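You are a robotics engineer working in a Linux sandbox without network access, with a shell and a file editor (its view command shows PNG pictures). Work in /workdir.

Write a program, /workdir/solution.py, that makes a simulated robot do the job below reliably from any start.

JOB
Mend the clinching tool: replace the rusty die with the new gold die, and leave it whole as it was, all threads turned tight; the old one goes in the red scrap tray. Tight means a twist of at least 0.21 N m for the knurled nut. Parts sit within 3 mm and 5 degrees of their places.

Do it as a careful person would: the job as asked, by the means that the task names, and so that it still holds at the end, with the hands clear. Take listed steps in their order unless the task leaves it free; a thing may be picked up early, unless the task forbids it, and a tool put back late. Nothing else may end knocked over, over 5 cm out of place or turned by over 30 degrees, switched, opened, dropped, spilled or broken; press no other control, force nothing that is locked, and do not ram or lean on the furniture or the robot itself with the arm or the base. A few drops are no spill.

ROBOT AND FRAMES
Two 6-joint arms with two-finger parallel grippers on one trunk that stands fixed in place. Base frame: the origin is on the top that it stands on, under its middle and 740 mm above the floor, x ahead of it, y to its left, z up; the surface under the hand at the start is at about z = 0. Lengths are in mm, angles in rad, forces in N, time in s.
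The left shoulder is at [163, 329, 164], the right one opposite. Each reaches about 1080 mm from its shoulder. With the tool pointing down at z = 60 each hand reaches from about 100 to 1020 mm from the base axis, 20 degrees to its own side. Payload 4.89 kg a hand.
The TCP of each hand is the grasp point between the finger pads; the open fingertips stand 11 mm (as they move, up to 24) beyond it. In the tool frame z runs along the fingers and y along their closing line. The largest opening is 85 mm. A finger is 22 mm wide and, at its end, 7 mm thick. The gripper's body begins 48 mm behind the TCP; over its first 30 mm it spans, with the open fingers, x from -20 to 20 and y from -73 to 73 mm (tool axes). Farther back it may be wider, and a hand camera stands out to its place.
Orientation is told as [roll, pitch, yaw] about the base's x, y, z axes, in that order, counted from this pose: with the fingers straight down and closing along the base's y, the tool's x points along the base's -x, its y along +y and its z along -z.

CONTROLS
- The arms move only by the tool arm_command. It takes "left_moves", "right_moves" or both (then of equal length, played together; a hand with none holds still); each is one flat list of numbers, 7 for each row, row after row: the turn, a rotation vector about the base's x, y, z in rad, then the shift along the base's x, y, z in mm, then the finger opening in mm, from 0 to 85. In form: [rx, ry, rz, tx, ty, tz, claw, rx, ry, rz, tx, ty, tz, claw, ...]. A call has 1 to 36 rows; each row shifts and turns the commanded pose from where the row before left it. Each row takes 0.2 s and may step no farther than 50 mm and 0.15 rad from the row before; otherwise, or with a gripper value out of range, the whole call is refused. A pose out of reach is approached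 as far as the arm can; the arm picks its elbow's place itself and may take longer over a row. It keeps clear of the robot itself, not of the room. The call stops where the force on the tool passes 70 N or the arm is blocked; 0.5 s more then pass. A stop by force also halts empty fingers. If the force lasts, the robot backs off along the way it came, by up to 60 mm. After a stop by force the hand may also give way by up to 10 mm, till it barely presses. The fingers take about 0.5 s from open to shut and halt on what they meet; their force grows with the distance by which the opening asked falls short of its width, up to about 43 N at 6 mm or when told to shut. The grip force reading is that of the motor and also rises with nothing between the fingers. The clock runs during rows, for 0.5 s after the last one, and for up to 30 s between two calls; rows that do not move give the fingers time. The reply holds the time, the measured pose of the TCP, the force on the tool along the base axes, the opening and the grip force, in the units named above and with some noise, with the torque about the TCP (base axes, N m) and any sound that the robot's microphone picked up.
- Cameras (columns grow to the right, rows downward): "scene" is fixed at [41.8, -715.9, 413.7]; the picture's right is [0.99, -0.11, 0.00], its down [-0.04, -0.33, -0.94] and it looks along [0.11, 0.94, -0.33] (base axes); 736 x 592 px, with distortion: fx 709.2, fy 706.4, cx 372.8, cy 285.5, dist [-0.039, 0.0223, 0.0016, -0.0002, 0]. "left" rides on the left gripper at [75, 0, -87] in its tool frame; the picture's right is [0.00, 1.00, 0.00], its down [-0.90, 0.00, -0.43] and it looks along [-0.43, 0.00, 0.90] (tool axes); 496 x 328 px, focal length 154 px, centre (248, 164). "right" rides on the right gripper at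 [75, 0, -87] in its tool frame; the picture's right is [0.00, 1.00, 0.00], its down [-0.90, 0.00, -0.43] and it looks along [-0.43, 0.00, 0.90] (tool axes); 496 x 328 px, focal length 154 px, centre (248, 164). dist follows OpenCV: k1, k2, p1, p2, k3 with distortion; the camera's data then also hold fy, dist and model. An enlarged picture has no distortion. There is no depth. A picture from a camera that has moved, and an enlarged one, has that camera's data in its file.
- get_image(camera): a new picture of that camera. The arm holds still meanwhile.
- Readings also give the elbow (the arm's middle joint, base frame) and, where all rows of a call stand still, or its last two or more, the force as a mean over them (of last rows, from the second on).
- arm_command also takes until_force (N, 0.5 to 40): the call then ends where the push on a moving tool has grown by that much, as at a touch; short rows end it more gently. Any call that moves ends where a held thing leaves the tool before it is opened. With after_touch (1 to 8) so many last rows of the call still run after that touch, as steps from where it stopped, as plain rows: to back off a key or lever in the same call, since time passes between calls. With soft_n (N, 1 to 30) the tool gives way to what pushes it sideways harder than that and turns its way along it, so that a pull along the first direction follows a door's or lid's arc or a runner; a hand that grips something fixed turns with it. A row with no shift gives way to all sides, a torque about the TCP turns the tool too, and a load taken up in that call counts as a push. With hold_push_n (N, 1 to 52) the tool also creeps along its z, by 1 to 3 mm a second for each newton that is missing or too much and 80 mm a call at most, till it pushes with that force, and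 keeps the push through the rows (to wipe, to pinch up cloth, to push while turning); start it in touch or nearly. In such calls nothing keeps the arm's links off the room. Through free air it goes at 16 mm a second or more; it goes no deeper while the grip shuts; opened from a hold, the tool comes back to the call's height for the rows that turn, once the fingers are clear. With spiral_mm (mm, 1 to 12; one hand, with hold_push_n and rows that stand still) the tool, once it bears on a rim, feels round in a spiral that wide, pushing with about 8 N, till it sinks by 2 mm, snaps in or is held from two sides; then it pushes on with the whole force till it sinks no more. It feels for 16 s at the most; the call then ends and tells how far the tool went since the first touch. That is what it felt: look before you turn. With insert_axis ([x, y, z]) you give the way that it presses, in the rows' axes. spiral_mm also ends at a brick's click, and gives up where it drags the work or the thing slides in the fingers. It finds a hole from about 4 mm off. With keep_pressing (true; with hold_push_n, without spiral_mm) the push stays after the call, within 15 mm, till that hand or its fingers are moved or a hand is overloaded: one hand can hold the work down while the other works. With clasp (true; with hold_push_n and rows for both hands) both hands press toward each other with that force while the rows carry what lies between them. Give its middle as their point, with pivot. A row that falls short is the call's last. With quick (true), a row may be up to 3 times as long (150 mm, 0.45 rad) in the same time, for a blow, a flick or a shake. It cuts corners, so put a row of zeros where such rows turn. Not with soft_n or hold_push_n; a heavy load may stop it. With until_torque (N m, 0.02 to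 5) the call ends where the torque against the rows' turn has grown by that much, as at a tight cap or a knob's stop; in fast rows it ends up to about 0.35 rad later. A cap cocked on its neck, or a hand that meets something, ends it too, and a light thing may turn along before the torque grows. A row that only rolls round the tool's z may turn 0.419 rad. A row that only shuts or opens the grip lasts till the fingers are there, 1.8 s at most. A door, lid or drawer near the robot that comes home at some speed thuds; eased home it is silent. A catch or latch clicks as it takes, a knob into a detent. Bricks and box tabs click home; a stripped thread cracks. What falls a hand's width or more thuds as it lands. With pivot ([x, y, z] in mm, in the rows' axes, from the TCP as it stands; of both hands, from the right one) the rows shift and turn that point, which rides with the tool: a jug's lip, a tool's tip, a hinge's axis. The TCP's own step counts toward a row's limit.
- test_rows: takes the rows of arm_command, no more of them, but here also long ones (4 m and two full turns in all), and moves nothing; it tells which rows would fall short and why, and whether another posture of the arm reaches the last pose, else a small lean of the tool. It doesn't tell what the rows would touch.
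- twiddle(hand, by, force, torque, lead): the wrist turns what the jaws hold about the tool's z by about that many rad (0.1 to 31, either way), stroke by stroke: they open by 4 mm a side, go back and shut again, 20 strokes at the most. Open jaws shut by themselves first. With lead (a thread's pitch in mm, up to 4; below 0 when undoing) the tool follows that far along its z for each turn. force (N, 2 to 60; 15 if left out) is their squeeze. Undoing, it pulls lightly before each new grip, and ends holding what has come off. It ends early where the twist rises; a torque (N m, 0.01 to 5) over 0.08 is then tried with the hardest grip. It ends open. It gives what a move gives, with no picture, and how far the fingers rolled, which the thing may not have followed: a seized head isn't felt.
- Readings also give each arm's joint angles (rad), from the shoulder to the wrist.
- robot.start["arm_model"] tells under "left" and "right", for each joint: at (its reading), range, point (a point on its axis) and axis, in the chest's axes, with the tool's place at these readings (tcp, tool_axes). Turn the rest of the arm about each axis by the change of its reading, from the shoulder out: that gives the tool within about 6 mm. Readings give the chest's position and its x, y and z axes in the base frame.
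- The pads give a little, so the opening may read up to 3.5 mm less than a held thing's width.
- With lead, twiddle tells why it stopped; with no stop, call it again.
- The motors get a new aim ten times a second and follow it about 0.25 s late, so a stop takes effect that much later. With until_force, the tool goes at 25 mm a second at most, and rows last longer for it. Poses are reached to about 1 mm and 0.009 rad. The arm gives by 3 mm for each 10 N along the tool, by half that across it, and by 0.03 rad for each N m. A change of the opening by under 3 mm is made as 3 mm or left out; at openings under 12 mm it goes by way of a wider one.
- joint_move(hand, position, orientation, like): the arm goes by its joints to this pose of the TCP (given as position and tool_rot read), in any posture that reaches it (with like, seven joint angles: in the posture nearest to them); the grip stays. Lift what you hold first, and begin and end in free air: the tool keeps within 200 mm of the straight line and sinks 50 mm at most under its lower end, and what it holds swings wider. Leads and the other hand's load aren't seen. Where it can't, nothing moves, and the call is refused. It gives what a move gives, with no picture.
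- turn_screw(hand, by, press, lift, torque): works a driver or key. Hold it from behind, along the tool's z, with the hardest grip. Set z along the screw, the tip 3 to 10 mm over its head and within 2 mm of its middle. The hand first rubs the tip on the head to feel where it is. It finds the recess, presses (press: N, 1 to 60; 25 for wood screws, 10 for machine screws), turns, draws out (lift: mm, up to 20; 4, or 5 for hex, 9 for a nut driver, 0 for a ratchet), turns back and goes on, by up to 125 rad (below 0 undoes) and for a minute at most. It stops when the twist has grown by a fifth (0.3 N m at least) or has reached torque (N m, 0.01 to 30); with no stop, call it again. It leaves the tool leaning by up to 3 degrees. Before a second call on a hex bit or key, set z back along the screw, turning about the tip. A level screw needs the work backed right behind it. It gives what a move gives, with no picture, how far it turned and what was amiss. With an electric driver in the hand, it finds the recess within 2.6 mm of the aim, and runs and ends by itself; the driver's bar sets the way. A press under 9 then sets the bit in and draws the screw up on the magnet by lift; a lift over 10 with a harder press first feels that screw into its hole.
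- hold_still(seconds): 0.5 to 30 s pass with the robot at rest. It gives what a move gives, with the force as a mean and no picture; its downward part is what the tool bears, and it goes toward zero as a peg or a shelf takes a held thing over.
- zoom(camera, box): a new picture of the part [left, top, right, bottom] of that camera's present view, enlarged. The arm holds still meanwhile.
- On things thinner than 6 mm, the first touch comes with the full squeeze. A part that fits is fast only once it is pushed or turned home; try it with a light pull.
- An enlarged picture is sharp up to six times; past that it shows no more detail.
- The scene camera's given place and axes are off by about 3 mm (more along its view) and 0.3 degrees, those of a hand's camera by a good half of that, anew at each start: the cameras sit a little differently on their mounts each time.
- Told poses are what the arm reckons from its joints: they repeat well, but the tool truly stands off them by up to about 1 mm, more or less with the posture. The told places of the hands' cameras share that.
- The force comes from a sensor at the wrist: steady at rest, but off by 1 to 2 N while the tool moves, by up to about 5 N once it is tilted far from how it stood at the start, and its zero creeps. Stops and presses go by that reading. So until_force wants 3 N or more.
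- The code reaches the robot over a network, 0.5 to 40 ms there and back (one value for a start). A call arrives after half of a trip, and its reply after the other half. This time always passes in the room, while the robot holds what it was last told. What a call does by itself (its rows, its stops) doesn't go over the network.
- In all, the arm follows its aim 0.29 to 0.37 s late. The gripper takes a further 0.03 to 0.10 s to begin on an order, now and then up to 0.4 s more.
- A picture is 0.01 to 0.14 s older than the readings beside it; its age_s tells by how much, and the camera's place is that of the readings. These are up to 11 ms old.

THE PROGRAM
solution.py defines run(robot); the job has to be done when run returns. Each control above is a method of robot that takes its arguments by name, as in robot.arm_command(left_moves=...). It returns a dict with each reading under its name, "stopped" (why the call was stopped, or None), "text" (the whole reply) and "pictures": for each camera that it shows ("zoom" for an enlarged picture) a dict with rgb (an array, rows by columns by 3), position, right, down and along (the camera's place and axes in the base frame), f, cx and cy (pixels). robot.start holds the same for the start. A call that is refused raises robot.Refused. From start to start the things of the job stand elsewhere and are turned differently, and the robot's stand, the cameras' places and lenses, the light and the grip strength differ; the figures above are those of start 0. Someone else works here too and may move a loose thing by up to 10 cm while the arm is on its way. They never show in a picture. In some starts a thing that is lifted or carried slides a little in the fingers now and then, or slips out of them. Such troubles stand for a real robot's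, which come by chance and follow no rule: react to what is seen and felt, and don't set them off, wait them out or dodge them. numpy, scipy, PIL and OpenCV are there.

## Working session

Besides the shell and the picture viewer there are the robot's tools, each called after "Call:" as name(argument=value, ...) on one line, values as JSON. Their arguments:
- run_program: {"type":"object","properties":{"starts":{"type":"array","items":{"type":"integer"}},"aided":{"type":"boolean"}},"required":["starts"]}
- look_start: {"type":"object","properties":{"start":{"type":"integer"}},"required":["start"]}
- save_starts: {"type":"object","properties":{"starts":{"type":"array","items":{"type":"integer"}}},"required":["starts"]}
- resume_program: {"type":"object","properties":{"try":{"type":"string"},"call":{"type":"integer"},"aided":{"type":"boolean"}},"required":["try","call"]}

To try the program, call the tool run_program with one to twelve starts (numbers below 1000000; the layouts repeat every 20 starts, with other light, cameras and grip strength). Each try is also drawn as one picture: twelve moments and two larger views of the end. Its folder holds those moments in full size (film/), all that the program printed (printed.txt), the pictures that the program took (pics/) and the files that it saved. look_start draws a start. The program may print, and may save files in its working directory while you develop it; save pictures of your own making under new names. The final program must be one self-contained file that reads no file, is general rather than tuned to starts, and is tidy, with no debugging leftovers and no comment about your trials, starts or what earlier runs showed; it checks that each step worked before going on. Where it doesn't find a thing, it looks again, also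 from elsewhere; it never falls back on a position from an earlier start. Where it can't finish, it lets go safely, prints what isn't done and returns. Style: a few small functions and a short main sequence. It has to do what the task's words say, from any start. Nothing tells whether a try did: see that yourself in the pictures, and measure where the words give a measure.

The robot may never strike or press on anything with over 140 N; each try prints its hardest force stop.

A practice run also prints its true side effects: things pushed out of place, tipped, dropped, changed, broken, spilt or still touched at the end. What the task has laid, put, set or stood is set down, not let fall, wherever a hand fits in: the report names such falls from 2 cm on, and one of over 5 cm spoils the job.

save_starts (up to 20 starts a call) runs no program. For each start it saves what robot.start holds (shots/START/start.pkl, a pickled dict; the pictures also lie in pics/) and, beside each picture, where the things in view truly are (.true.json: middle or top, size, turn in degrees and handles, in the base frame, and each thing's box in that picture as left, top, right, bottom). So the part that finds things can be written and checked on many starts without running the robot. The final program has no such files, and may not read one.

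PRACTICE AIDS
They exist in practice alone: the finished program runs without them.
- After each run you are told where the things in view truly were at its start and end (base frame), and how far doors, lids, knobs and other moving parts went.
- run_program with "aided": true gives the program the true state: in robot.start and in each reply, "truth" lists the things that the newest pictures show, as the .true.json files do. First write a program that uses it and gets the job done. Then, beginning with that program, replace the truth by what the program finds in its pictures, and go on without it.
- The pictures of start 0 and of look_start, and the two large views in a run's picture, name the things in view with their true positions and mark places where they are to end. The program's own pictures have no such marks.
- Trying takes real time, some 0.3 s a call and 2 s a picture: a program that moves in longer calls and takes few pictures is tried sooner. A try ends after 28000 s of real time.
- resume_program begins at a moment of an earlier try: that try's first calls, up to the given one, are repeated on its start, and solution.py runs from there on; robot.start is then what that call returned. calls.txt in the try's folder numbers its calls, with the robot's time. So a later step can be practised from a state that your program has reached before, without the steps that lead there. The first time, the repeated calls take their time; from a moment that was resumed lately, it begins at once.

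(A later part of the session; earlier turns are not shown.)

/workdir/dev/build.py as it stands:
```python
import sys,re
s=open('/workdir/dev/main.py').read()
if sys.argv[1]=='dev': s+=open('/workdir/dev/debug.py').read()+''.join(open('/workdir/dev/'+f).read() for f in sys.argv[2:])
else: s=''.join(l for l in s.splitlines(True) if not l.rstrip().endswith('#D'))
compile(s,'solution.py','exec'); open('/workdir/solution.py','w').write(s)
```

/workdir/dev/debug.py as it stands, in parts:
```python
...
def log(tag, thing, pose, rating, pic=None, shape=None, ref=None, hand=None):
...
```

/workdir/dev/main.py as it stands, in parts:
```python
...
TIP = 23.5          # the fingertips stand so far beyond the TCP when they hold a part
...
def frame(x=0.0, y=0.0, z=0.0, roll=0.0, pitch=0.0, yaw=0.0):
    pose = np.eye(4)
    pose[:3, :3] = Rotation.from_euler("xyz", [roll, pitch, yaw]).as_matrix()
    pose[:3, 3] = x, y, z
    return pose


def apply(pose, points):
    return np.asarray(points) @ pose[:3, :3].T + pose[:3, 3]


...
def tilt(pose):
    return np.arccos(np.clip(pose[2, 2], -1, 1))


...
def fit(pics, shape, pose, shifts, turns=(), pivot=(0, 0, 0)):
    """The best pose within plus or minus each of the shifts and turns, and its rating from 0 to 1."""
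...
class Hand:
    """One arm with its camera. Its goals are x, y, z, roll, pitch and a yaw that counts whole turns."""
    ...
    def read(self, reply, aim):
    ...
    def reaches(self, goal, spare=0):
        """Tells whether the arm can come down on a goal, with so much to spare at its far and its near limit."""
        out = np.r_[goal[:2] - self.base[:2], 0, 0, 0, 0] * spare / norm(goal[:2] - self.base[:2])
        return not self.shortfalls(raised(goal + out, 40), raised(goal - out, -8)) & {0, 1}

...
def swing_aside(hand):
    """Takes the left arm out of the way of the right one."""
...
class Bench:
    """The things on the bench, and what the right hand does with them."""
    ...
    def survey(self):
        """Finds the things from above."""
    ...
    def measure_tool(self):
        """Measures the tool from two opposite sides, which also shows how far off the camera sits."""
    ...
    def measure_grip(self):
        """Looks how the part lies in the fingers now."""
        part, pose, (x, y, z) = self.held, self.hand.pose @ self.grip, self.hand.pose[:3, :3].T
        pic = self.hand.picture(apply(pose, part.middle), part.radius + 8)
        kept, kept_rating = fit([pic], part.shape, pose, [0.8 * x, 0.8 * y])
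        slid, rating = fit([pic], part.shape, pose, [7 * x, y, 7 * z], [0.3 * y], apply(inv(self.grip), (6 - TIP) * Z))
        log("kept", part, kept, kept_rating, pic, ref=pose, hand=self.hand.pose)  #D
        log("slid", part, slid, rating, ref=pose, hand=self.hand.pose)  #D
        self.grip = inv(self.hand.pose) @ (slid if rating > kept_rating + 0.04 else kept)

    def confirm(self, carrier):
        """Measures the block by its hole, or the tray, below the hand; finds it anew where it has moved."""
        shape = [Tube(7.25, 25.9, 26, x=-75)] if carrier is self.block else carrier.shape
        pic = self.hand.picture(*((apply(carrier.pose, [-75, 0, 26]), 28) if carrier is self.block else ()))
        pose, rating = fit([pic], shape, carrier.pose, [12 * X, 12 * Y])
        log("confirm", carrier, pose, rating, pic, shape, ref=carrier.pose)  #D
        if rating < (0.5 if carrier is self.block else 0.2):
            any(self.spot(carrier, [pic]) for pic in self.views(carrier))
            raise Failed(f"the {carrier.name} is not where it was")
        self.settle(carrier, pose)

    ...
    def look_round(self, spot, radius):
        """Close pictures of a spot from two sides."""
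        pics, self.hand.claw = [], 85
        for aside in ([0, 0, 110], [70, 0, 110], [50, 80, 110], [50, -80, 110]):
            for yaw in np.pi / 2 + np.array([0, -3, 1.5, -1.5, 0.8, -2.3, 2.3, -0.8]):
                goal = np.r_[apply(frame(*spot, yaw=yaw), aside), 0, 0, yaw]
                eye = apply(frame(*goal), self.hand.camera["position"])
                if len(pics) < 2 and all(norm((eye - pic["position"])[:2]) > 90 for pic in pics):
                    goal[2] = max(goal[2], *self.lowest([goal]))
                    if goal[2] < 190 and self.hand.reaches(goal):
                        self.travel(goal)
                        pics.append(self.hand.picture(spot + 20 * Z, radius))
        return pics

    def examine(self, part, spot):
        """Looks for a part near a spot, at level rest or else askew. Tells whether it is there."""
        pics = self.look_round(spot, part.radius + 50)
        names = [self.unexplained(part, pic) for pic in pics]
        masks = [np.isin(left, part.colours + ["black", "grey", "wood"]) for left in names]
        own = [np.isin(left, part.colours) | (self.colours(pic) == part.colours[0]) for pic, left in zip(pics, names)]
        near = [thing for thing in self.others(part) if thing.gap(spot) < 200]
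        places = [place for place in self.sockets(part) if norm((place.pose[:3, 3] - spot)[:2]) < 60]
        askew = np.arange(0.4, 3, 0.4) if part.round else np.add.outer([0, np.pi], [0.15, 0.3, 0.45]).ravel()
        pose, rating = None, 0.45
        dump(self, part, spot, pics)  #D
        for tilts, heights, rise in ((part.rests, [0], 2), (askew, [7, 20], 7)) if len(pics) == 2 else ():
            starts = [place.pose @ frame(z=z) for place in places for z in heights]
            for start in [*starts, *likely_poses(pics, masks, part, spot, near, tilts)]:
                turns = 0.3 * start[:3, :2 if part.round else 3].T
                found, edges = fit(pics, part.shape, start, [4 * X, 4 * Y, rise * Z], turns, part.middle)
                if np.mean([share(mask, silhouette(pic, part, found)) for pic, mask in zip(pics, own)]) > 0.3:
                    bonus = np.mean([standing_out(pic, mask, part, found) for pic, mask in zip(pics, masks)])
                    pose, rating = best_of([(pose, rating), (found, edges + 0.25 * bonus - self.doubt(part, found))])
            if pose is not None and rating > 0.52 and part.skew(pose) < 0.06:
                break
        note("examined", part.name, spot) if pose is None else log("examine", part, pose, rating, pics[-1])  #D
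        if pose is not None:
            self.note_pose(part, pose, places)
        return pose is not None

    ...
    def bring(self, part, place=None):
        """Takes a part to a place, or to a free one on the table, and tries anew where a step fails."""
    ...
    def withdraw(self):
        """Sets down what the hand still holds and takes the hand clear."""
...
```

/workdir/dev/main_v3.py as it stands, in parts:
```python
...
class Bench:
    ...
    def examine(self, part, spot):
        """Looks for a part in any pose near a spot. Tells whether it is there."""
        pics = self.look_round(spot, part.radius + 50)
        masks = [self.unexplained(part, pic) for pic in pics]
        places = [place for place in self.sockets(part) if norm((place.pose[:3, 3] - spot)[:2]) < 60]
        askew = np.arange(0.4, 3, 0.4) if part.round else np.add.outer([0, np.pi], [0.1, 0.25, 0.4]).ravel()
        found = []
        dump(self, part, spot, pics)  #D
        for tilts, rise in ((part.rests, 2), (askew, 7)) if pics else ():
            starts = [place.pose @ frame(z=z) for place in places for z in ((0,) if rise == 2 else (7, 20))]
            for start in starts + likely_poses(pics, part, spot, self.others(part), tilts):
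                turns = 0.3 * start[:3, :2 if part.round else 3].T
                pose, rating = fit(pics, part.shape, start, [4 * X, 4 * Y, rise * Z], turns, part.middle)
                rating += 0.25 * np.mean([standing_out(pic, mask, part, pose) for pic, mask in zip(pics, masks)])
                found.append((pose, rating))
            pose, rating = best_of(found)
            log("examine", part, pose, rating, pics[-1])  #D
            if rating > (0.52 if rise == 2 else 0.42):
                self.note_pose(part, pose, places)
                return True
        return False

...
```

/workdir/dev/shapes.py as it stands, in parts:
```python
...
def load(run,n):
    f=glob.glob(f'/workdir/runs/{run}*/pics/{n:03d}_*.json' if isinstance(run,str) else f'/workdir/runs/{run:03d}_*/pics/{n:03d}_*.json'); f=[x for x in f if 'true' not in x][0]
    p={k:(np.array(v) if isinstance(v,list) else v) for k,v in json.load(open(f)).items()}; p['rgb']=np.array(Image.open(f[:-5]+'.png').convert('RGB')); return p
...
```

Call:
run_program(starts=[100,120,101,102,103,104,109,111,114,117,118,119], aided=true)

```text
start 100: the program ran to its end; ended at 1095 s after 988 calls; force stops 0; side effects: none; picture: runs/029_start100/film.png
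truly, at the start (base frame, mm): gold die middle [86.0, 44.0, 13.0], turned -21.0 degrees; guide bridge middle [180.0, 200.0, 53.0], turned -90.0 degrees; red spring sleeve middle [180.0, 200.0, 71.0], turned -90.0 degrees; punch middle [180.0, 200.0, 70.0], turned -90.0 degrees; knurled nut middle [180.0, 260.0, 65.0], turned -90.0 degrees; knurled nut middle [180.0, 140.0, 65.0], turned -90.0 degrees; red scrap tray top [167.0, -113.0, 4.0], turned -52.0 degrees; leaflet middle [489.0, 129.0, 133.0], turned -80.0 degrees; parts block middle [260.0, 580.0, 13.0], turned -90.0 degrees
truly, at the end (base frame, mm): guide bridge middle [180.0, 200.0, 53.0], turned -90.0 degrees; red spring sleeve middle [180.0, 200.0, 71.0], turned -89.0 degrees; punch middle [258.0, 505.0, 33.0], turned -90.0 degrees; knurled nut middle [180.0, 260.0, 64.0], turned -37.0 degrees; knurled nut middle [180.0, 140.0, 64.0], turned -36.0 degrees; rusty die middle [168.0, -113.0, 17.0], turned -113.0 degrees; red scrap tray top [167.0, -113.0, 4.0], turned -52.0 degrees; red scrap tray middle [167.0, -113.0, 18.0], turned -52.0 degrees; leaflet middle [489.0, 129.0, 133.0], turned -80.0 degrees
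Stopped: the punch was not found. Not done: put in the punch

start 120: the program ran to its end; ended at 660 s after 485 calls; force stops 0; side effects: none; picture: runs/029_start120/film.png
truly, at the start (base frame, mm): gold die middle [86.0, 44.0, 13.0], turned -21.0 degrees; guide bridge middle [180.0, 200.0, 53.0], turned -90.0 degrees; red spring sleeve middle [180.0, 200.0, 71.0], turned -90.0 degrees; punch middle [180.0, 200.0, 70.0], turned -90.0 degrees; knurled nut middle [180.0, 260.0, 65.0], turned -90.0 degrees; knurled nut middle [180.0, 140.0, 65.0], turned -90.0 degrees; red scrap tray top [167.0, -113.0, 4.0], turned -52.0 degrees; leaflet middle [489.0, 129.0, 133.0], turned -80.0 degrees; parts block middle [260.0, 580.0, 13.0], turned -90.0 degrees; red scrap tray middle [167.0, -113.0, 18.0], turned -52.0 degrees
truly, at the end (base frame, mm): guide bridge middle [180.0, 200.0, 53.0], turned -90.0 degrees; red spring sleeve middle [179.0, 200.0, 71.0], turned -91.0 degrees; punch middle [179.0, 200.0, 70.0], turned -88.0 degrees; knurled nut middle [180.0, 260.0, 64.0], turned -27.0 degrees; knurled nut middle [180.0, 140.0, 64.0], turned -27.0 degrees; rusty die middle [167.0, -113.0, 17.0], turned -113.0 degrees; red scrap tray top [167.0, -113.0, 4.0], turned -52.0 degrees; leaflet middle [489.0, 129.0, 133.0], turned -80.0 degrees; red scrap tray middle [167.0, -113.0, 18.0], turned -52.0 degrees
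The tool is mended.

start 101: the program ran to its end; ended at 593 s after 420 calls; force stops 0; side effects: none; picture: runs/029_start101/film.png
truly, at the start (base frame, mm): gold die middle [391.0, 78.0, 13.0], turned -149.0 degrees; guide bridge middle [280.0, 50.0, 53.0], turned -90.0 degrees; red spring sleeve middle [280.0, 50.0, 71.0], turned -90.0 degrees; punch middle [280.0, 50.0, 70.0], turned -90.0 degrees; knurled nut middle [280.0, 110.0, 65.0], turned -90.0 degrees; knurled nut middle [280.0, -10.0, 65.0], turned -90.0 degrees; red scrap tray top [332.0, -213.0, 4.0], turned -122.0 degrees; leaflet middle [589.0, -23.0, 133.0], turned -80.0 degrees; parts block middle [360.0, 430.0, 13.0], turned -90.0 degrees; red scrap tray middle [332.0, -213.0, 18.0], turned -122.0 degrees
truly, at the end (base frame, mm): gold die middle [280.0, 50.0, 27.0], turned -149.0 degrees; guide bridge middle [280.0, 51.0, 53.0], turned -90.0 degrees; red spring sleeve middle [280.0, 51.0, 71.0], turned -90.0 degrees; punch middle [280.0, 50.0, 70.0], turned -90.0 degrees; knurled nut middle [280.0, 110.0, 64.0], turned -31.0 degrees; knurled nut middle [280.0, -10.0, 64.0], turned -29.0 degrees; rusty die middle [331.0, -214.0, 17.0], turned -64.0 degrees; red scrap tray top [332.0, -213.0, 4.0], turned -122.0 degrees; leaflet middle [589.0, -23.0, 133.0], turned -80.0 degrees; red scrap tray middle [332.0, -213.0, 18.0], turned -122.0 degrees
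The tool is mended.

start 102: the program ran to its end; ended at 716 s after 499 calls; force stops 0; side effects: none; picture: runs/029_start102/film.png
truly, at the start (base frame, mm): gold die middle [176.0, 104.0, 13.0], turned -127.0 degrees; guide bridge middle [280.0, 50.0, 53.0], turned -90.0 degrees; red spring sleeve middle [280.0, 50.0, 71.0], turned -90.0 degrees; punch middle [280.0, 50.0, 70.0], turned -90.0 degrees; knurled nut middle [280.0, 110.0, 65.0], turned -90.0 degrees; knurled nut middle [280.0, -10.0, 65.0], turned -90.0 degrees; red scrap tray top [418.0, -339.0, 4.0], turned -53.0 degrees; leaflet middle [483.0, 50.0, 133.0], turned -87.0 degrees; red scrap tray middle [418.0, -339.0, 18.0], turned -53.0 degrees
truly, at the end (base frame, mm): guide bridge middle [280.0, 51.0, 53.0], turned -90.0 degrees; red spring sleeve middle [280.0, 50.0, 71.0], turned -91.0 degrees; punch middle [280.0, 51.0, 70.0], turned -90.0 degrees; knurled nut middle [280.0, 110.0, 64.0], turned -27.0 degrees; knurled nut middle [280.0, -10.0, 64.0], turned -38.0 degrees; rusty die middle [416.0, -338.0, 17.0], turned -145.0 degrees; red scrap tray top [418.0, -339.0, 4.0], turned -53.0 degrees; leaflet middle [483.0, 50.0, 133.0], turned -87.0 degrees
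The tool is mended.

start 103: the program ran to its end; ended at 644 s after 433 calls; force stops 0; side effects: none; picture: runs/029_start103/film.png
truly, at the start (base frame, mm): gold die middle [144.0, 168.0, 13.0], turned 145.0 degrees; guide bridge middle [280.0, 100.0, 53.0], turned -90.0 degrees; red spring sleeve middle [280.0, 100.0, 71.0], turned -90.0 degrees; punch middle [280.0, 100.0, 70.0], turned -90.0 degrees; knurled nut middle [280.0, 160.0, 65.0], turned -90.0 degrees; knurled nut middle [280.0, 40.0, 65.0], turned -90.0 degrees; rusty die middle [280.0, 100.0, 27.0], turned -90.0 degrees; red scrap tray top [260.0, -182.0, 4.0], turned -97.0 degrees; leaflet middle [540.0, 62.0, 133.0], turned -104.0 degrees; parts block middle [360.0, 480.0, 13.0], turned -90.0 degrees; red scrap tray middle [260.0, -182.0, 18.0], turned -97.0 degrees
truly, at the end (base frame, mm): gold die middle [280.0, 100.0, 27.0], turned 145.0 degrees; guide bridge middle [280.0, 101.0, 53.0], turned -90.0 degrees; red spring sleeve middle [280.0, 100.0, 71.0], turned -90.0 degrees; punch middle [280.0, 101.0, 70.0], turned -88.0 degrees; knurled nut middle [280.0, 160.0, 64.0], turned -35.0 degrees; knurled nut middle [280.0, 40.0, 64.0], turned -33.0 degrees; leaflet middle [540.0, 62.0, 133.0], turned -104.0 degrees; red scrap tray middle [260.0, -182.0, 18.0], turned -97.0 degrees
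The tool is mended.

start 104: the program ran to its end; ended at 637 s after 457 calls; force stops 0; side effects: none; picture: runs/029_start104/film.png
truly, at the start (base frame, mm): gold die middle [198.0, 280.0, 13.0], turned 21.0 degrees; guide bridge middle [280.0, 0.0, 53.0], turned -90.0 degrees; red spring sleeve middle [280.0, 0.0, 71.0], turned -90.0 degrees; punch middle [280.0, 0.0, 70.0], turned -90.0 degrees; knurled nut middle [280.0, 60.0, 65.0], turned -90.0 degrees; knurled nut middle [280.0, -60.0, 65.0], turned -90.0 degrees; red scrap tray top [285.0, -351.0, 4.0], turned -91.0 degrees; leaflet middle [575.0, -41.0, 133.0], turned -101.0 degrees; parts block middle [360.0, 380.0, 13.0], turned -90.0 degrees
truly, at the end (base frame, mm): guide bridge middle [280.0, 0.0, 53.0], turned -90.0 degrees; red spring sleeve middle [279.0, 0.0, 71.0], turned -90.0 degrees; punch middle [280.0, 0.0, 70.0], turned -90.0 degrees; knurled nut middle [280.0, 60.0, 64.0], turned -30.0 degrees; knurled nut middle [280.0, -60.0, 64.0], turned -29.0 degrees; leaflet middle [575.0, -41.0, 133.0], turned -101.0 degrees; red scrap tray middle [285.0, -351.0, 18.0], turned -91.0 degrees
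The tool is mended.

start 109: the program ran to its end; ended at 602 s after 474 calls; force stops 0; side effects: none; picture: runs/029_start109/film.png
truly, at the start (base frame, mm): guide bridge middle [230.0, 100.0, 53.0], turned -90.0 degrees; red spring sleeve middle [230.0, 100.0, 71.0], turned -90.0 degrees; punch middle [230.0, 100.0, 70.0], turned -90.0 degrees; knurled nut middle [230.0, 160.0, 65.0], turned -90.0 degrees; knurled nut middle [230.0, 40.0, 65.0], turned -90.0 degrees; red scrap tray top [171.0, -257.0, 4.0], turned -58.0 degrees; leaflet middle [454.0, 65.0, 133.0], turned -85.0 degrees; parts block middle [310.0, 480.0, 13.0], turned -90.0 degrees
truly, at the end (base frame, mm): guide bridge middle [230.0, 100.0, 53.0], turned -90.0 degrees; red spring sleeve middle [230.0, 100.0, 71.0], turned -90.0 degrees; punch middle [230.0, 100.0, 70.0], turned -83.0 degrees; knurled nut middle [230.0, 160.0, 64.0], turned -36.0 degrees; knurled nut middle [230.0, 40.0, 64.0], turned -26.0 degrees; rusty die middle [169.0, -256.0, 17.0], turned -29.0 degrees; red scrap tray top [171.0, -257.0, 4.0], turned -58.0 degrees; leaflet middle [454.0, 65.0, 133.0], turned -85.0 degrees; red scrap tray middle [171.0, -257.0, 18.0], turned -58.0 degrees
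The tool is mended.

start 111: the program ran to its end; ended at 637 s after 425 calls; force stops 0; side effects: none; picture: runs/029_start111/film.png
truly, at the start (base frame, mm): guide bridge middle [230.0, 100.0, 53.0], turned -90.0 degrees; red spring sleeve middle [230.0, 100.0, 71.0], turned -90.0 degrees; punch middle [230.0, 100.0, 70.0], turned -90.0 degrees; knurled nut middle [230.0, 160.0, 65.0], turned -90.0 degrees; knurled nut middle [230.0, 40.0, 65.0], turned -90.0 degrees; red scrap tray top [297.0, -301.0, 4.0], turned -77.0 degrees; leaflet middle [433.0, 108.0, 133.0], turned -81.0 degrees; red scrap tray middle [297.0, -301.0, 18.0], turned -77.0 degrees
truly, at the end (base frame, mm): guide bridge middle [230.0, 100.0, 53.0], turned -90.0 degrees; red spring sleeve middle [230.0, 100.0, 71.0], turned -90.0 degrees; punch middle [230.0, 100.0, 70.0], turned -90.0 degrees; knurled nut middle [230.0, 160.0, 64.0], turned -24.0 degrees; knurled nut middle [230.0, 40.0, 64.0], turned -26.0 degrees; rusty die middle [298.0, -302.0, 17.0], turned -136.0 degrees; red scrap tray top [297.0, -301.0, 4.0], turned -77.0 degrees; leaflet middle [433.0, 108.0, 133.0], turned -81.0 degrees
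The tool is mended.

start 114: the program ran to its end; ended at 633 s after 471 calls; force stops 0; side effects: none; picture: runs/029_start114/film.png
truly, at the start (base frame, mm): gold die middle [289.0, 242.0, 13.0], turned -129.0 degrees; guide bridge middle [280.0, 0.0, 53.0], turned -90.0 degrees; red spring sleeve middle [280.0, 0.0, 71.0], turned -90.0 degrees; punch middle [280.0, 0.0, 70.0], turned -90.0 degrees; knurled nut middle [280.0, 60.0, 65.0], turned -90.0 degrees; knurled nut middle [280.0, -60.0, 65.0], turned -90.0 degrees; red scrap tray top [232.0, -296.0, 4.0], turned -51.0 degrees; leaflet middle [538.0, -137.0, 133.0], turned -91.0 degrees; parts block middle [360.0, 380.0, 13.0], turned -90.0 degrees
truly, at the end (base frame, mm): gold die middle [280.0, 0.0, 27.0], turned -128.0 degrees; guide bridge middle [280.0, 1.0, 53.0], turned -90.0 degrees; red spring sleeve middle [280.0, 1.0, 71.0], turned -90.0 degrees; punch middle [280.0, 1.0, 70.0], turned -90.0 degrees; knurled nut middle [280.0, 60.0, 64.0], turned -29.0 degrees; knurled nut middle [280.0, -60.0, 64.0], turned -26.0 degrees; rusty die middle [231.0, -294.0, 17.0], turned -7.0 degrees; red scrap tray top [232.0, -296.0, 4.0], turned -51.0 degrees; leaflet middle [538.0, -137.0, 133.0], turned -91.0 degrees; red scrap tray middle [232.0, -296.0, 18.0], turned -51.0 degrees
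The tool is mended.

start 117: the program ran to its end; ended at 708 s after 475 calls; force stops 0; side effects: none; picture: runs/029_start117/film.png
truly, at the start (base frame, mm): guide bridge middle [280.0, 100.0, 53.0], turned -90.0 degrees; red spring sleeve middle [280.0, 100.0, 71.0], turned -90.0 degrees; punch middle [280.0, 100.0, 70.0], turned -90.0 degrees; knurled nut middle [280.0, 160.0, 65.0], turned -90.0 degrees; knurled nut middle [280.0, 40.0, 65.0], turned -90.0 degrees; rusty die middle [280.0, 100.0, 27.0], turned -90.0 degrees; red scrap tray top [267.0, -270.0, 4.0], turned -114.0 degrees; leaflet middle [580.0, -11.0, 133.0], turned -95.0 degrees; parts block middle [360.0, 480.0, 13.0], turned -90.0 degrees; red scrap tray middle [267.0, -270.0, 18.0], turned -114.0 degrees
truly, at the end (base frame, mm): gold die middle [280.0, 100.0, 27.0], turned -57.0 degrees; guide bridge middle [280.0, 100.0, 53.0], turned -90.0 degrees; red spring sleeve middle [280.0, 100.0, 71.0], turned -90.0 degrees; punch middle [280.0, 100.0, 70.0], turned -91.0 degrees; knurled nut middle [280.0, 160.0, 64.0], turned -28.0 degrees; knurled nut middle [280.0, 40.0, 64.0], turned -29.0 degrees; rusty die middle [266.0, -270.0, 17.0], turned -47.0 degrees; red scrap tray top [267.0, -270.0, 4.0], turned -114.0 degrees; leaflet middle [580.0, -11.0, 133.0], turned -95.0 degrees; red scrap tray middle [267.0, -270.0, 18.0], turned -114.0 degrees
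The tool is mended.

start 118: the program ran to its end; ended at 581 s after 421 calls; force stops 0; side effects: none; picture: runs/029_start118/film.png
truly, at the start (base frame, mm): guide bridge middle [280.0, 0.0, 53.0], turned -90.0 degrees; red spring sleeve middle [280.0, 0.0, 71.0], turned -90.0 degrees; punch middle [280.0, 0.0, 70.0], turned -90.0 degrees; knurled nut middle [280.0, 60.0, 65.0], turned -90.0 degrees; knurled nut middle [280.0, -60.0, 65.0], turned -90.0 degrees; rusty die middle [280.0, 0.0, 27.0], turned -90.0 degrees; red scrap tray top [332.0, -264.0, 4.0], turned -123.0 degrees; leaflet middle [568.0, -106.0, 133.0], turned -86.0 degrees; red scrap tray middle [332.0, -264.0, 18.0], turned -123.0 degrees; parts block middle [360.0, 380.0, 13.0], turned -90.0 degrees
truly, at the end (base frame, mm): gold die middle [280.0, 0.0, 27.0], turned 33.0 degrees; guide bridge middle [280.0, 0.0, 53.0], turned -90.0 degrees; red spring sleeve middle [279.0, 0.0, 71.0], turned -90.0 degrees; punch middle [280.0, 0.0, 70.0], turned -90.0 degrees; knurled nut middle [280.0, 60.0, 64.0], turned -31.0 degrees; knurled nut middle [280.0, -60.0, 64.0], turned -37.0 degrees; rusty die middle [332.0, -264.0, 17.0], turned -64.0 degrees; red scrap tray top [332.0, -264.0, 4.0], turned -123.0 degrees; leaflet middle [568.0, -106.0, 133.0], turned -86.0 degrees; red scrap tray middle [332.0, -264.0, 18.0], turned -123.0 degrees
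The tool is mended.

start 119: the program ran to its end; ended at 647 s after 427 calls; force stops 0; side effects: none; picture: runs/029_start119/film.png
truly, at the start (base frame, mm): gold die middle [192.0, 170.0, 13.0], turned -16.0 degrees; guide bridge middle [180.0, 0.0, 53.0], turned -90.0 degrees; red spring sleeve middle [180.0, 0.0, 71.0], turned -90.0 degrees; punch middle [180.0, 0.0, 70.0], turned -90.0 degrees; knurled nut middle [180.0, 60.0, 65.0], turned -90.0 degrees; knurled nut middle [180.0, -60.0, 65.0], turned -90.0 degrees; red scrap tray top [378.0, -346.0, 4.0], turned -105.0 degrees; leaflet middle [399.0, 40.0, 133.0], turned -98.0 degrees; red scrap tray middle [378.0, -346.0, 18.0], turned -105.0 degrees; parts block middle [260.0, 380.0, 13.0], turned -90.0 degrees
truly, at the end (base frame, mm): guide bridge middle [179.0, 0.0, 53.0], turned -90.0 degrees; red spring sleeve middle [180.0, 0.0, 71.0], turned -90.0 degrees; punch middle [179.0, 1.0, 70.0], turned -91.0 degrees; knurled nut middle [180.0, 60.0, 64.0], turned -27.0 degrees; knurled nut middle [180.0, -60.0, 64.0], turned -35.0 degrees; rusty die middle [378.0, -346.0, 17.0], turned -51.0 degrees; red scrap tray top [378.0, -346.0, 4.0], turned -105.0 degrees; leaflet middle [399.0, 40.0, 133.0], turned -98.0 degrees
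The tool is mended.
```

```bash
cd /workdir && grep -H TROUBLE runs/029_start*/log.txt | cut -c6-150; grep -n "punch\|block" runs/029_start100/log.txt | cut -c1-200 | head -50
```

```text
029_start100/log.txt:[356s #361] TROUBLE the fingers did not get round the gold die
029_start100/log.txt:[652s #596] TROUBLE the punch slipped
029_start102/log.txt:[332s #218] TROUBLE the rusty die slipped
029_start102/log.txt:[461s #325] TROUBLE the first nut did not go into its place
029_start117/log.txt:[322s #215] TROUBLE the rusty die slipped
029_start117/log.txt:[408s #282] TROUBLE the bridge slipped
6:[14s #7] spot parts block [255. 570.   0.] yaw 88.8  r 0.74 
7:[14s #7] spot fit parts block [256.4 584.5   0. ] yaw 89.9  r 0.57 
15:[30s #13] ===== take out the punch
16:[35s #42] pick punch lean 0.3 at [180.15 196.55 135.76  -0.    -0.3    1.57]
17:[35s #43] measure punch [180.5 200.4  42.5] yaw 90.1  r 0.53 d [ 0.13 -0.05  0.  ] rot [0. 0. 0.] ([180.0, 200.0], 43.0, -90.0, 0)
21:[47s #52] confirm parts block [260.6 580.3   0. ] yaw 89.9  r 0.82 d [ 4.21 -4.12  0.  ] rot [0. 0. 0.] ([260.0, 580.0], 0.0, -90.0, 0)
22:[47s #53] kept punch [256.8 510.   38.5] yaw 89.6  r 0.60 d [ 0.28 -0.47 -0.  ] rot [0. 0. 0.] ([256.0, 509.0], 38.0, -91.0, 0)
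23:[47s #53] slid punch [256.7 509.8  38.4] yaw 89.6  r 0.60 d [ 0.06 -0.45  0.05] rot [-0.  0. -0.] ([256.0, 509.0], 38.0, -91.0, 0)
25:[53s #58] measure punch [260.7 504.9   5. ] yaw 89.9  r 0.55 d [ 0.13 -0.46  0.  ] rot [0. 0. 0.] ([260.0, 504.0], 5.0, -91.0, 0)
171:[638s #561] ===== put in the punch
172:[644s #589] pick punch lean 0.3 at [260.9  501.4   98.26  -0.    -0.3    1.57]
173:[644s #590] measure punch [261.  505.2   5. ] yaw 89.9  r 0.55 d [0.4 0.3 0. ] rot [0. 0. 0.] ([260.0, 504.0], 5.0, -91.0, 0)
177:[652s #596] TROUBLE the punch slipped
178:[658s #601] spot parts block [261. 594.   0.] yaw 88.8  r 0.56 
179:[658s #601] spot fit parts block [261.8 581.6   0. ] yaw 89.0  r 0.60 
180:[658s #601] blobs punch [(269, 556, 0.7)]
181:[658s #633] examined punch [269.72 556.26   0.  ]
182:[665s #646] examined punch [261.1  505.09   0.  ]
183:[671s #650] spot parts block [258. 567.   0.] yaw 88.8  r 0.69 
184:[671s #650] spot fit parts block [259.2 580.1   0. ] yaw 90.1  r 0.56 
185:[671s #650] blobs punch [(248, 554, 0.8), (724, 340, -0.9)]
186:[671s #650] examined punch [724.86 340.95   0.  ]
187:[676s #654] spot parts block [ 612. -387.    0.] yaw 149.0  r 0.31 
188:[676s #654] blobs punch []
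189:[680s #659] spot parts block [267. 549.   0.] yaw 80.2  r 0.43 
190:[680s #659] blobs punch []
191:[687s #663] spot parts block [261. 591.   0.] yaw 88.8  r 0.54 
192:[687s #663] spot fit parts block [259.3 581.1   0. ] yaw 89.8  r 0.61 
193:[687s #663] blobs punch [(279, 537, 0.8)]
194:[687s #695] examined punch [259.29 581.12   0.  ]
195:[698s #703] examined punch [215.26 280.48   0.  ]
196:[720s #711] examined punch [145.26 280.42   0.  ]
197:[742s #719] examined punch [215.33 200.48   0.  ]
198:[766s #727] examined punch [145.33 200.42   0.  ]
199:[789s #735] examined punch [215.41 120.48   0.  ]
200:[813s #743] examined punch [145.41 120.42   0.  ]
201:[836s #751] examined punch [146.16 -85.19   0.  ]
202:[858s #759] examined punch [ 188.37 -141.04    0.  ]
203:[872s #764] spot parts block [261. 594.   0.] yaw 88.8  r 0.57 
204:[872s #764] spot fit parts block [261.8 581.8   0. ] yaw 89.1  r 0.60 
205:[872s #764] blobs punch [(270, 555, 0.6)]
206:[872s #796] examined punch [270.07 555.94   0.  ]
207:[879s #809] examined punch [261.1  505.09   0.  ]
208:[884s #813] spot parts block [258. 567.   0.] yaw 88.8  r 0.69 
209:[884s #813] spot fit parts block [259.3 581.2   0. ] yaw 90.0  r 0.57 
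210:[884s #813] blobs punch [(248, 556, 0.9)]
211:[889s #817] spot parts block [ 633. -399.    0.] yaw 149.0  r 0.30 
212:[889s #817] blobs punch []
213:[893s #822] spot parts block [267. 549.   0.] yaw 80.2  r 0.43 
214:[893s #822] blobs punch [(59, -377, -0.5), (107, -376, 0.8)]
```

```bash
cd /workdir && sed -n 171,183p runs/029_start100/log.txt | cut -c1-260; echo; sed -n '/seat the gold/,/put on the bridge/p' runs/029_start100/log.txt | cut -c1-230;  sed -n '/seat the gold/,/put on the bridge/p' runs/029_start120/log.txt | cut -c1-230
```

```text
[638s #561] ===== put in the punch
[644s #589] pick punch lean 0.3 at [260.9  501.4   98.26  -0.    -0.3    1.57]
[644s #590] measure punch [261.  505.2   5. ] yaw 89.9  r 0.55 d [0.4 0.3 0. ] rot [0. 0. 0.] ([260.0, 504.0], 5.0, -91.0, 0)
[648s #593] gripped at [261.2 501.3  74.2] yaw 1.57 off [ 0.2 -0.  -0. ] w 28.1 F [0.1 0.  0.3] T -0.01 
[650s #594]   ! ['stopped in row 4 (right hand): the held thing left the tool; the commanded pose is now the measured one']
[650s #594] lifted at [261.  501.3 107.8] yaw 1.57  w 0.0 F [-0.5  0.1  0.5] T -0.04 STOP
[652s #596] TROUBLE the punch slipped
[658s #601] spot parts block [261. 594.   0.] yaw 88.8  r 0.56 
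[658s #601] spot fit parts block [261.8 581.6   0. ] yaw 89.0  r 0.60 
[658s #601] blobs punch [(269, 556, 0.7)]
[658s #633] examined punch [269.72 556.26   0.  ]
[665s #646] examined punch [261.1  505.09   0.  ]
[671s #650] spot parts block [258. 567.   0.] yaw 88.8  r 0.69 

[325s #343] ===== seat the gold die
[325s #346]   ! route refused True [ 167.48 -113.14   65.79    0.     -0.      1.17] [81.99 46.27 36.2   0.   -0.3  -1.83]
[337s #349] pick gold die lean 0.3 at [ 83.7   45.3  145.26  -0.01  -0.3   -1.83]
[337s #350] measure gold die [86.4 43.8  0. ] yaw 0.0  r 0.59 d [5.38 1.22 0.  ] rot [0. 0. 0.] ([86.0, 44.0], 0.0, -21.0, 0)
[340s #352]   ! ['right hand out of reach, approached as far as the arm can: row 7 (row 7: joint 6 at its end (1 is at the shoulder); short by 6.0 mm and 0.017 rad)']
[342s #354] drag gold die True [ 0.78 -0.63  0.  ] (np.int64(2), array([66.99, 68.71, 36.39,  0.  , -0.4 , -1.57]))
[356s #361] TROUBLE the fingers did not get round the gold die
[361s #365] blobs gold die [(119, 18, -0.1)]
[372s #373] examine gold die [117.5  19.7   1.1] yaw -0.0  r 0.85  ([117.0, 19.0], 0.0, -22.0, 0)
[384s #378] pick gold die lean 0.0 at [117.    19.1   64.09   0.     0.     3.24]
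[384s #379] measure gold die [117.   19.4   0. ] yaw -159.1  r 0.57 d [-0.25 -0.26  0.  ] rot [0. 0. 0.] ([117.0, 19.0], 0.0, -22.0, 0)
[388s #382] gripped at [116.8  18.7  33.6] yaw 3.25 off [-0.2 -0.7 -0.4] w 27.5 F [ 0.2 -0.1  0.3] T -0.01 
[390s #383] lifted at [116.6  18.7  64. ] yaw 3.25  w 27.5 F [ 0.2 -0.3 -1. ] T -0.01 
[390s #386] travel 19 [[117, 19, 69], [110, 75, 113], [104, 131, 58], [97, 186, 63], [146, 200, 68]]
[396s #388] kept gold die [180.4 201.2  34.3] yaw 90.0  r 0.53 d [ 0.8  -0.34 -0.  ] rot [0. 0. 0.] ([180.0, 201.0], 34.0, -118.0, 0)
[396s #388] slid gold die [180.4 200.7  34.9] yaw 90.0  r 0.58 d [ 0.3  -0.34  0.63] rot [ 0.    0.01 -0.  ] ([180.0, 201.0], 34.0, -118.0, 0)
[398s #390] lowered at [180.2 200.2  55.6] yaw 1.57 off [0.2 0.1 8.6] w 27.5 F [ 0.8 -0.8  0.5] T 0.01 STOP
[401s #391]   ! ['the right tool went since the first touch: [-0.2, -0.6, -7.8]', 'stopped in row 1 (right hand): it sank and bears again, or is held from two sides; the commanded pose is now the measured one']
[401s #391] felt at [179.7 199.9  47.8] yaw 1.57 off [-0.3 -0.2  0.8] w 27.5 F [0.6 0.4 1.4] T 0.01 STOP
[404s #394] measure gold die [180.2 200.4  14. ] yaw 90.1  r 0.51 d [-0.17 -0.05  0.  ] rot [0. 0. 0.] ([180.0, 200.0], 14.0, -118.0, 0)
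[404s #394] ===== put on the bridge
[325s #246] ===== seat the gold die
[334s #250] pick gold die lean 0.3 at [ 84.25  47.35 145.26  -0.    -0.3   -1.83]
[334s #251] measure gold die [86.3 42.6  0. ] yaw 0.0  r 0.65 d [ 2.98 -1.18  0.  ] rot [0. 0. 0.] ([86.0, 44.0], 0.0, -21.0, 0)
[341s #254] gripped at [87.5 46.2 35.6] yaw -1.82 off [ 0.2 -0.1 -0.6] w 27.5 F [-0.3  0.2  1. ] T 0.06 
[347s #255] lifted at [ 87.3  45.4 161.7] yaw -1.82  w 27.5 F [-0.6  0.3 -0.4] T 0.04 
[347s #258]   ! route refused True [ 87.37  45.9  161.63  -0.01  -0.3   -1.82] [181.92 195.17  50.2    0.    -0.3    1.83]
[347s #259] travel 30 [[87, 46, 162], [100, 66, 125], [113, 87, 60], [126, 108, 70], [140, 128, 92], [153, 149, 112], [166, 169, 110], [179, 190, 70]]
[356s #261] kept gold die [180.1 197.2  32.9] yaw 104.1  r 0.47 d [-0.57  0.04 -0.  ] rot [0. 0. 0.] ([180.0, 197.0], 33.0, -173.0, 1)
[356s #261] slid gold die [178.8 201.   31.2] yaw 104.1 tilt 3 r 0.45 d [ 2.71  0.38 -2.82] rot [-0.   -0.05 -0.  ] ([180.0, 197.0], 33.0, -173.0, 1)
[359s #263] lowered at [181.8 196.2  57.4] yaw 1.82 off [-0.   0.5  7.6] w 27.5 F [-0.8  2.1 -1.6] T -0.02 STOP
[369s #264]   ! ['the right tool went since the first touch: [-1.2, 1.0, 0.1]', 'stopped in row 1 (right hand): it sank and bears again, or is held from two sides; the commanded pose is now the measured one']
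[369s #264] felt at [180.5 197.3  50. ] yaw 1.86 off [-1.3  1.6  0.2] w 27.5 F [ 0.5 -0.6  1.1] T 0.01 STOP
[372s #267] measure gold die [180.3 198.9  14. ] yaw 89.8  r 0.53 d [-0.6  -0.01  0.  ] rot [0. 0. 0.] ([180.0, 200.0], 14.0, -171.0, 0)
[372s #267] ===== put on the bridge
```

```bash
cd /workdir && sed -n '/tighten the first/,/undone\|done up/p' runs/029_start102/log.txt | cut -c1-230; python3 - <<'E'
s=open('dev/main.py').read()
def rep(a,b):
    global s
    assert s.count(a)==1,(s.count(a),a)
    s=s.replace(a,b)
rep('''        """Tells whether the arm can come down on a goal, with so much to spare at its far and its near limit."""
        out = np.r_[goal[:2] - self.base[:2], 0, 0, 0, 0] * spare / norm(goal[:2] - self.base[:2])
''','''        """Tells whether the arm can come down on a goal, with so many mm and degrees to spare at its limits."""
        out = spare * np.r_[(goal - self.base)[:2] / norm((goal - self.base)[:2]), 0, 0, 0, np.radians(1)]
'''.replace("(goal - self.base)[:2] / norm((goal - self.base)[:2])","(goal[:2] - self.base[:2]) / norm(goal[:2] - self.base[:2])"))
rep('''        """Close pictures of a spot from two sides."""
        pics, self.hand.claw = [], 85
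        for aside in ([0, 0, 110], [70, 0, 110], [50, 80, 110], [50, -80, 110]):
''','''        """Close pictures of a spot, from two sides where the arm gets there."""
        pics, self.hand.claw = [], 85
        for aside in ((0, 0), (70, 0), (50, 80), (50, -80), (-30, 90), (-30, -90), (-90, 0)):
''')
rep("apply(frame(*spot, yaw=yaw), aside), 0, 0, yaw]","apply(frame(*spot, yaw=yaw), [*aside, 110]), 0, 0, yaw]")
rep("if len(pics) == 2 else ():","if pics else ():")
open('dev/main.py','w').write(s)
E
python3 dev/build.py dev; grep -n "^ *59[0-9] \|^ *34[0-4] " runs/029_start100/calls.txt
```

```text
[429s #296] ===== tighten the first nut
[433s #300] pick first nut lean 0.0 at [167.65 183.25  52.59  -0.     0.     1.57]
[433s #301] measure first nut [167.7 183.5   0. ] yaw 90.0  r 0.52 d [-0.01  0.2   0.  ] rot [0. 0. 0.] ([168.0, 183.0], 0.0, -6.0, 0)
[437s #304] gripped at [167.9 184.   25.3] yaw 1.57 off [ 0.2  0.5 -0.7] w 27.5 F [-0.5 -0.6  0.5] T -0.01 
[438s #305] lifted at [167.9 183.8  36.9] yaw 1.57  w 27.5 F [-0.3 -0.5 -0.5] T -0.02 
[438s #308] travel 17 [[168, 184, 37], [178, 113, 37], [188, 43, 37], [212, -9, 91], [280, -10, 109]]
[444s #310] kept first nut [280.3 -11.3  83.9] yaw 89.7  r 0.13 d [-0.8  -0.78  0.  ] rot [0. 0. 0.] ([280.0, -6.0], 72.0, -15.0, 0)
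[444s #310] slid first nut [280.  -10.4  76.9] yaw 89.7 tilt 4 r 0.39 d [ 0.1  -0.42 -6.95] rot [ 0.    0.07 -0.  ] ([280.0, -6.0], 72.0, -15.0, 0)
[446s #312] lowered at [279.9 -11.  106.2] yaw 1.56 off [ 0.2  0.2 10. ] w 26.9 F [ 0.2 -0.2 -0.1] T -0.01 STOP
[449s #313]   ! ['the right tool went since the first touch: [-0.3, -2.5, -5.9]', 'stopped in row 1 (right hand): it sank and bears again, or is held from two sides; the commanded pose is now the measured one']
[449s #313] felt at [279.6 -13.3 100.2] yaw 1.57 off [-0.1 -2.1  4. ] w 26.9 F [-0.2 -0.4  1.4] T 0.0 STOP
[451s #318] travel 17 [[280, -13, 116], [212, -13, 87], [187, 36, 44], [178, 102, 45], [168, 168, 45]]
[456s #320] kept first nut [167.7 168.5  12.1] yaw 89.8 tilt 4 r 0.22 d [ 0.8  0.8 -0. ] rot [0. 0. 0.] ([168.0, 170.0], 6.0, -15.0, 9)
[456s #320] slid first nut [168.3 169.8   8.4] yaw 89.8 tilt 9 r 0.59 d [ 2.1   0.18 -3.69] rot [0.   0.09 0.  ] ([168.0, 170.0], 6.0, -15.0, 9)
[459s #322] lowered at [168.2 161.1  35.2] yaw 1.57 off [ 0.4  0.3 -0.1] w 26.9 F [-0.7  0.1  1. ] T -0.01 STOP
[461s #325] measure first nut [168.5 167.6   0. ] yaw 90.0  r 0.57 d [ 0.5  -0.39  0.  ] rot [0. 0. 0.] ([168.0, 167.0], 0.0, -15.0, 0)
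[461s #325] TROUBLE the first nut did not go into its place
[463s #329] pick first nut lean 0.0 at [168.41 167.49  52.56  -0.    -0.     1.57]
[463s #330] measure first nut [168.4 167.6   0. ] yaw 90.0  r 0.51 d [-0.11 -0.03  0.  ] rot [0. 0. 0.] ([168.0, 167.0], 0.0, -15.0, 0)
[467s #333] gripped at [168.5 167.6  26.1] yaw 1.58 off [0.1 0.  0.1] w 26.9 F [-0.5 -0.2  0.8] T 0.0 
[468s #334] lifted at [168.4 167.4  37.9] yaw 1.58  w 26.9 F [-0.7  0.3 -0.7] T 0.0 
[468s #337] travel 16 [[168, 168, 38], [179, 97, 38], [190, 26, 38], [229, -10, 107]]
[473s #339] kept first nut [280.5  -9.7  84.7] yaw 89.8  r 0.54 d [ 0.23 -0.2  -0.  ] rot [0. 0. 0.] ([280.0, -10.0], 85.0, -15.0, 0)
[473s #339] slid first nut [280.5  -9.5  84.7] yaw 89.8  r 0.54 d [ 0.38 -0.2  -0.01] rot [-0.   -0.01 -0.  ] ([280.0, -10.0], 85.0, -15.0, 0)
[476s #341] lowered at [280.   -9.5  89.5] yaw 1.57 off [ 0.1  0.3 -0.6] w 26.9 F [-0.5 -0.6  0.8] T 0.01 STOP
[479s #344] measure first nut [280.3  -9.8  64. ] yaw 89.9  r 0.53 d [ 0.16 -0.21  0.  ] rot [0. 0. 0.] ([280.0, -10.0], 64.0, -15.0, 0)
[491s #351] done up at [280.3  -9.5  84.2] yaw -2.01  w 27.2 F [1.1 0.1 0.5] T 0.04 
340:340 322.8 s arm_command
341:341 323.9 s arm_command
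342:342 325.2 s arm_command
343:343 325.2 s zoom
344:344 325.4 s test_rows
590:590 643.5 s zoom
591:591 644.5 s arm_command
592:592 646.1 s arm_command
593:593 647.9 s arm_command
594:594 650.1 s arm_command
595:595 651.2 s arm_command
596:596 652.5 s arm_command
597:597 652.5 s test_rows
598:598 652.5 s test_rows
599:599 652.5 s test_rows
```

```bash
cd /workdir && python3 - <<'E'
s=open('dev/main.py').read()
a=s.index('        kept, kept_rating = fit('); b=s.index('    def confirm(')
s=s[:a]+'''        pose, rating = fit([pic], part.shape, pose, [0.8 * x, 0.8 * y])
        log("kept", part, pose, rating, pic, ref=self.hand.pose @ self.grip, hand=self.hand.pose)  #D
        for _ in range(3):
            slid, better = fit([pic], part.shape, pose, [7 * x, y, 7 * z], [0.3 * y], apply(inv(self.grip), (6 - TIP) * Z))
            if better < rating + 0.04:
                break
            pose, rating = slid, better
            log("slid", part, pose, rating, ref=self.hand.pose @ self.grip, hand=self.hand.pose)  #D
        self.grip = inv(self.hand.pose) @ pose

'''+s[b:]
open('dev/main.py','w').write(s)
E
cd dev && cat > t21.py <<'E'
# offline measure_grip on saved "kept" pictures
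import main as M, pickle, sys, glob, numpy as np
from main import *
np.set_printoptions(precision=1,suppress=True)
class R: pass
r=R(); r.start=pickle.load(open('/workdir/shots/0/start.pkl','rb'))
b=Bench(r); errs=[]
for f in sorted(glob.glob('/workdir/runs/'+sys.argv[1]+'_start*/o*.pkl')):
    d=pickle.load(open(f,'rb'))
    if d['tag']!='kept' or not d['truth']: continue
    part=[t for t in b.things if t.name==d['name']][0]
    b.held=part; b.hand.pose=d['hand']; b.grip=inv(d['hand'])@d['ref']; b.hand.picture=lambda *a: d['pic']
    out=[]; M.log=lambda *a,**k: out.append(round(a[3],2))
    b.measure_grip(); p=b.hand.pose@b.grip
    (x,y),z,_,t=d['truth'][0]
    e=np.r_[apply(p,part.middle)[:2]-(x,y),apply(p,part.points)[:,2].min()-z]
    errs.append(norm(e))
    if len(out)>2 or norm(e)>2.5: print(f[14:],d['name'],out,e,'tilt',round(np.degrees(tilt(p))),t,flush=True)
print(len(errs),np.percentile(errs,[50,90,99]))
E
(timeout 550 python3 t21.py '029' > /tmp/a.txt & timeout 550 python3 t21.py '02[68]' > /tmp/b.txt; wait); cat /tmp/a.txt /tmp/b.txt | cut -c1-160
```

```text
029_start100/o0074.pkl sleeve [np.float64(0.16), np.float64(0.41), np.float64(0.6)] [ 0.6  0.5 -0.2] tilt 0 0
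029_start102/o0252.pkl rusty die [np.float64(0.28), np.float64(0.39)] [-0.7  2.  -1.8] tilt 8 0
029_start102/o0310.pkl first nut [np.float64(0.13), np.float64(0.39), np.float64(0.55)] [ 0.   1.  -1.1] tilt 1 0
145 [0.9 1.5 2.1]
026_start93/o0243.pkl bridge [np.float64(0.59), np.float64(0.66)] [ 8.5 -0.3 -2.1] tilt 89 91
026_start96/o0417.pkl gold die [np.float64(0.3)] [ 104.4 -260.3   38.9] tilt 90 90
026_start96/o0563.pkl gold die [np.float64(0.41)] [-0.4  1.4  2.3] tilt 90 90
026_start96/o1173.pkl gold die [np.float64(0.19), np.float64(0.28)] [-49.6  25.7  16.6] tilt 8 90
026_start98/o0145.pkl first nut [np.float64(0.38), np.float64(0.46)] [-0.6  2.   1.5] tilt 102 89
026_start99/o0050.pkl sleeve [np.float64(0.21), np.float64(0.41), np.float64(0.62)] [ 0.3  0.5 -0.3] tilt 0 0
026_start99/o0143.pkl first nut [np.float64(0.17), np.float64(0.41), np.float64(0.52)] [ 0.6 -0.1 -0.5] tilt 0 1
210 [0.8 1.4 8.2]
```

```bash
cd /workdir && cat dev/x_drop.py; cat > dev/x_hole.py <<'E'

def _run(robot):
    b = Bench(robot)
    swing_aside(Hand(robot, "left")); b.survey(); b.measure_tool()
    b.bring(b.punch, b.hole)
    b.punch.place = None
    b.bring(b.punch, b.homes[b.punch])
    b.bring(b.new_die)
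    print('ok')
    b.withdraw()
E
python3 dev/build.py dev x_hole.py
```

```text
# dev only: opens the fingers at a random row of some carries, to exercise the recovery
_P = 0.3
_B = []
_init = Bench.__init__
def _i(self, robot):
    _init(self, robot); _B.append(self)
    _B.append(np.random.default_rng(int(np.asarray(robot.start['pictures']['right']['rgb']).sum()) % 100000 + _SEED))
Bench.__init__ = _i
_S = dict(due=None, count={}, step=0)
_rise, _travel, _put = Bench.rise, Bench.travel, Bench.put
def _pp(self, place):
    key = (self.held.name, self.old_die.place is self.scrap)
    if _S['count'].get(key, 0) < 1 and _B[1].random() < _P:
        _S['count'][key] = 1; _S['due'] = _B[1].random()
    _S['count'].setdefault(key, 1)
    try: _put(self, place)
    finally: _S['due'] = None
Bench.put = _pp
_rows = Hand.rows
_move = Hand.move
def _mv(self, *goals, **kw):
    if _S['due'] is None or len(goals) < 3 or not _B[0].held: return _move(self, *goals, **kw)
    rows = self.rows(goals, kw.get('step', 40), 0.14)
    k = int(_S['due'] * min(len(rows) - 1, 16)); _S['due'] = None
    rows = rows[:k + 3]
    for r in rows[k:]: r[6] = _B[0].held.size[1] + 8
    self.robot.arm_command(right_moves=sum(rows, []))
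    self.read(self.robot.arm_command(right_moves=[0] * 7), None)
    note('DROP', _B[0].held.name, 'row', k, 'at', self.at[:3])
    self.stop = 'the held thing left the tool'
    return False
Hand.move = _mv
_SEED = 2
```

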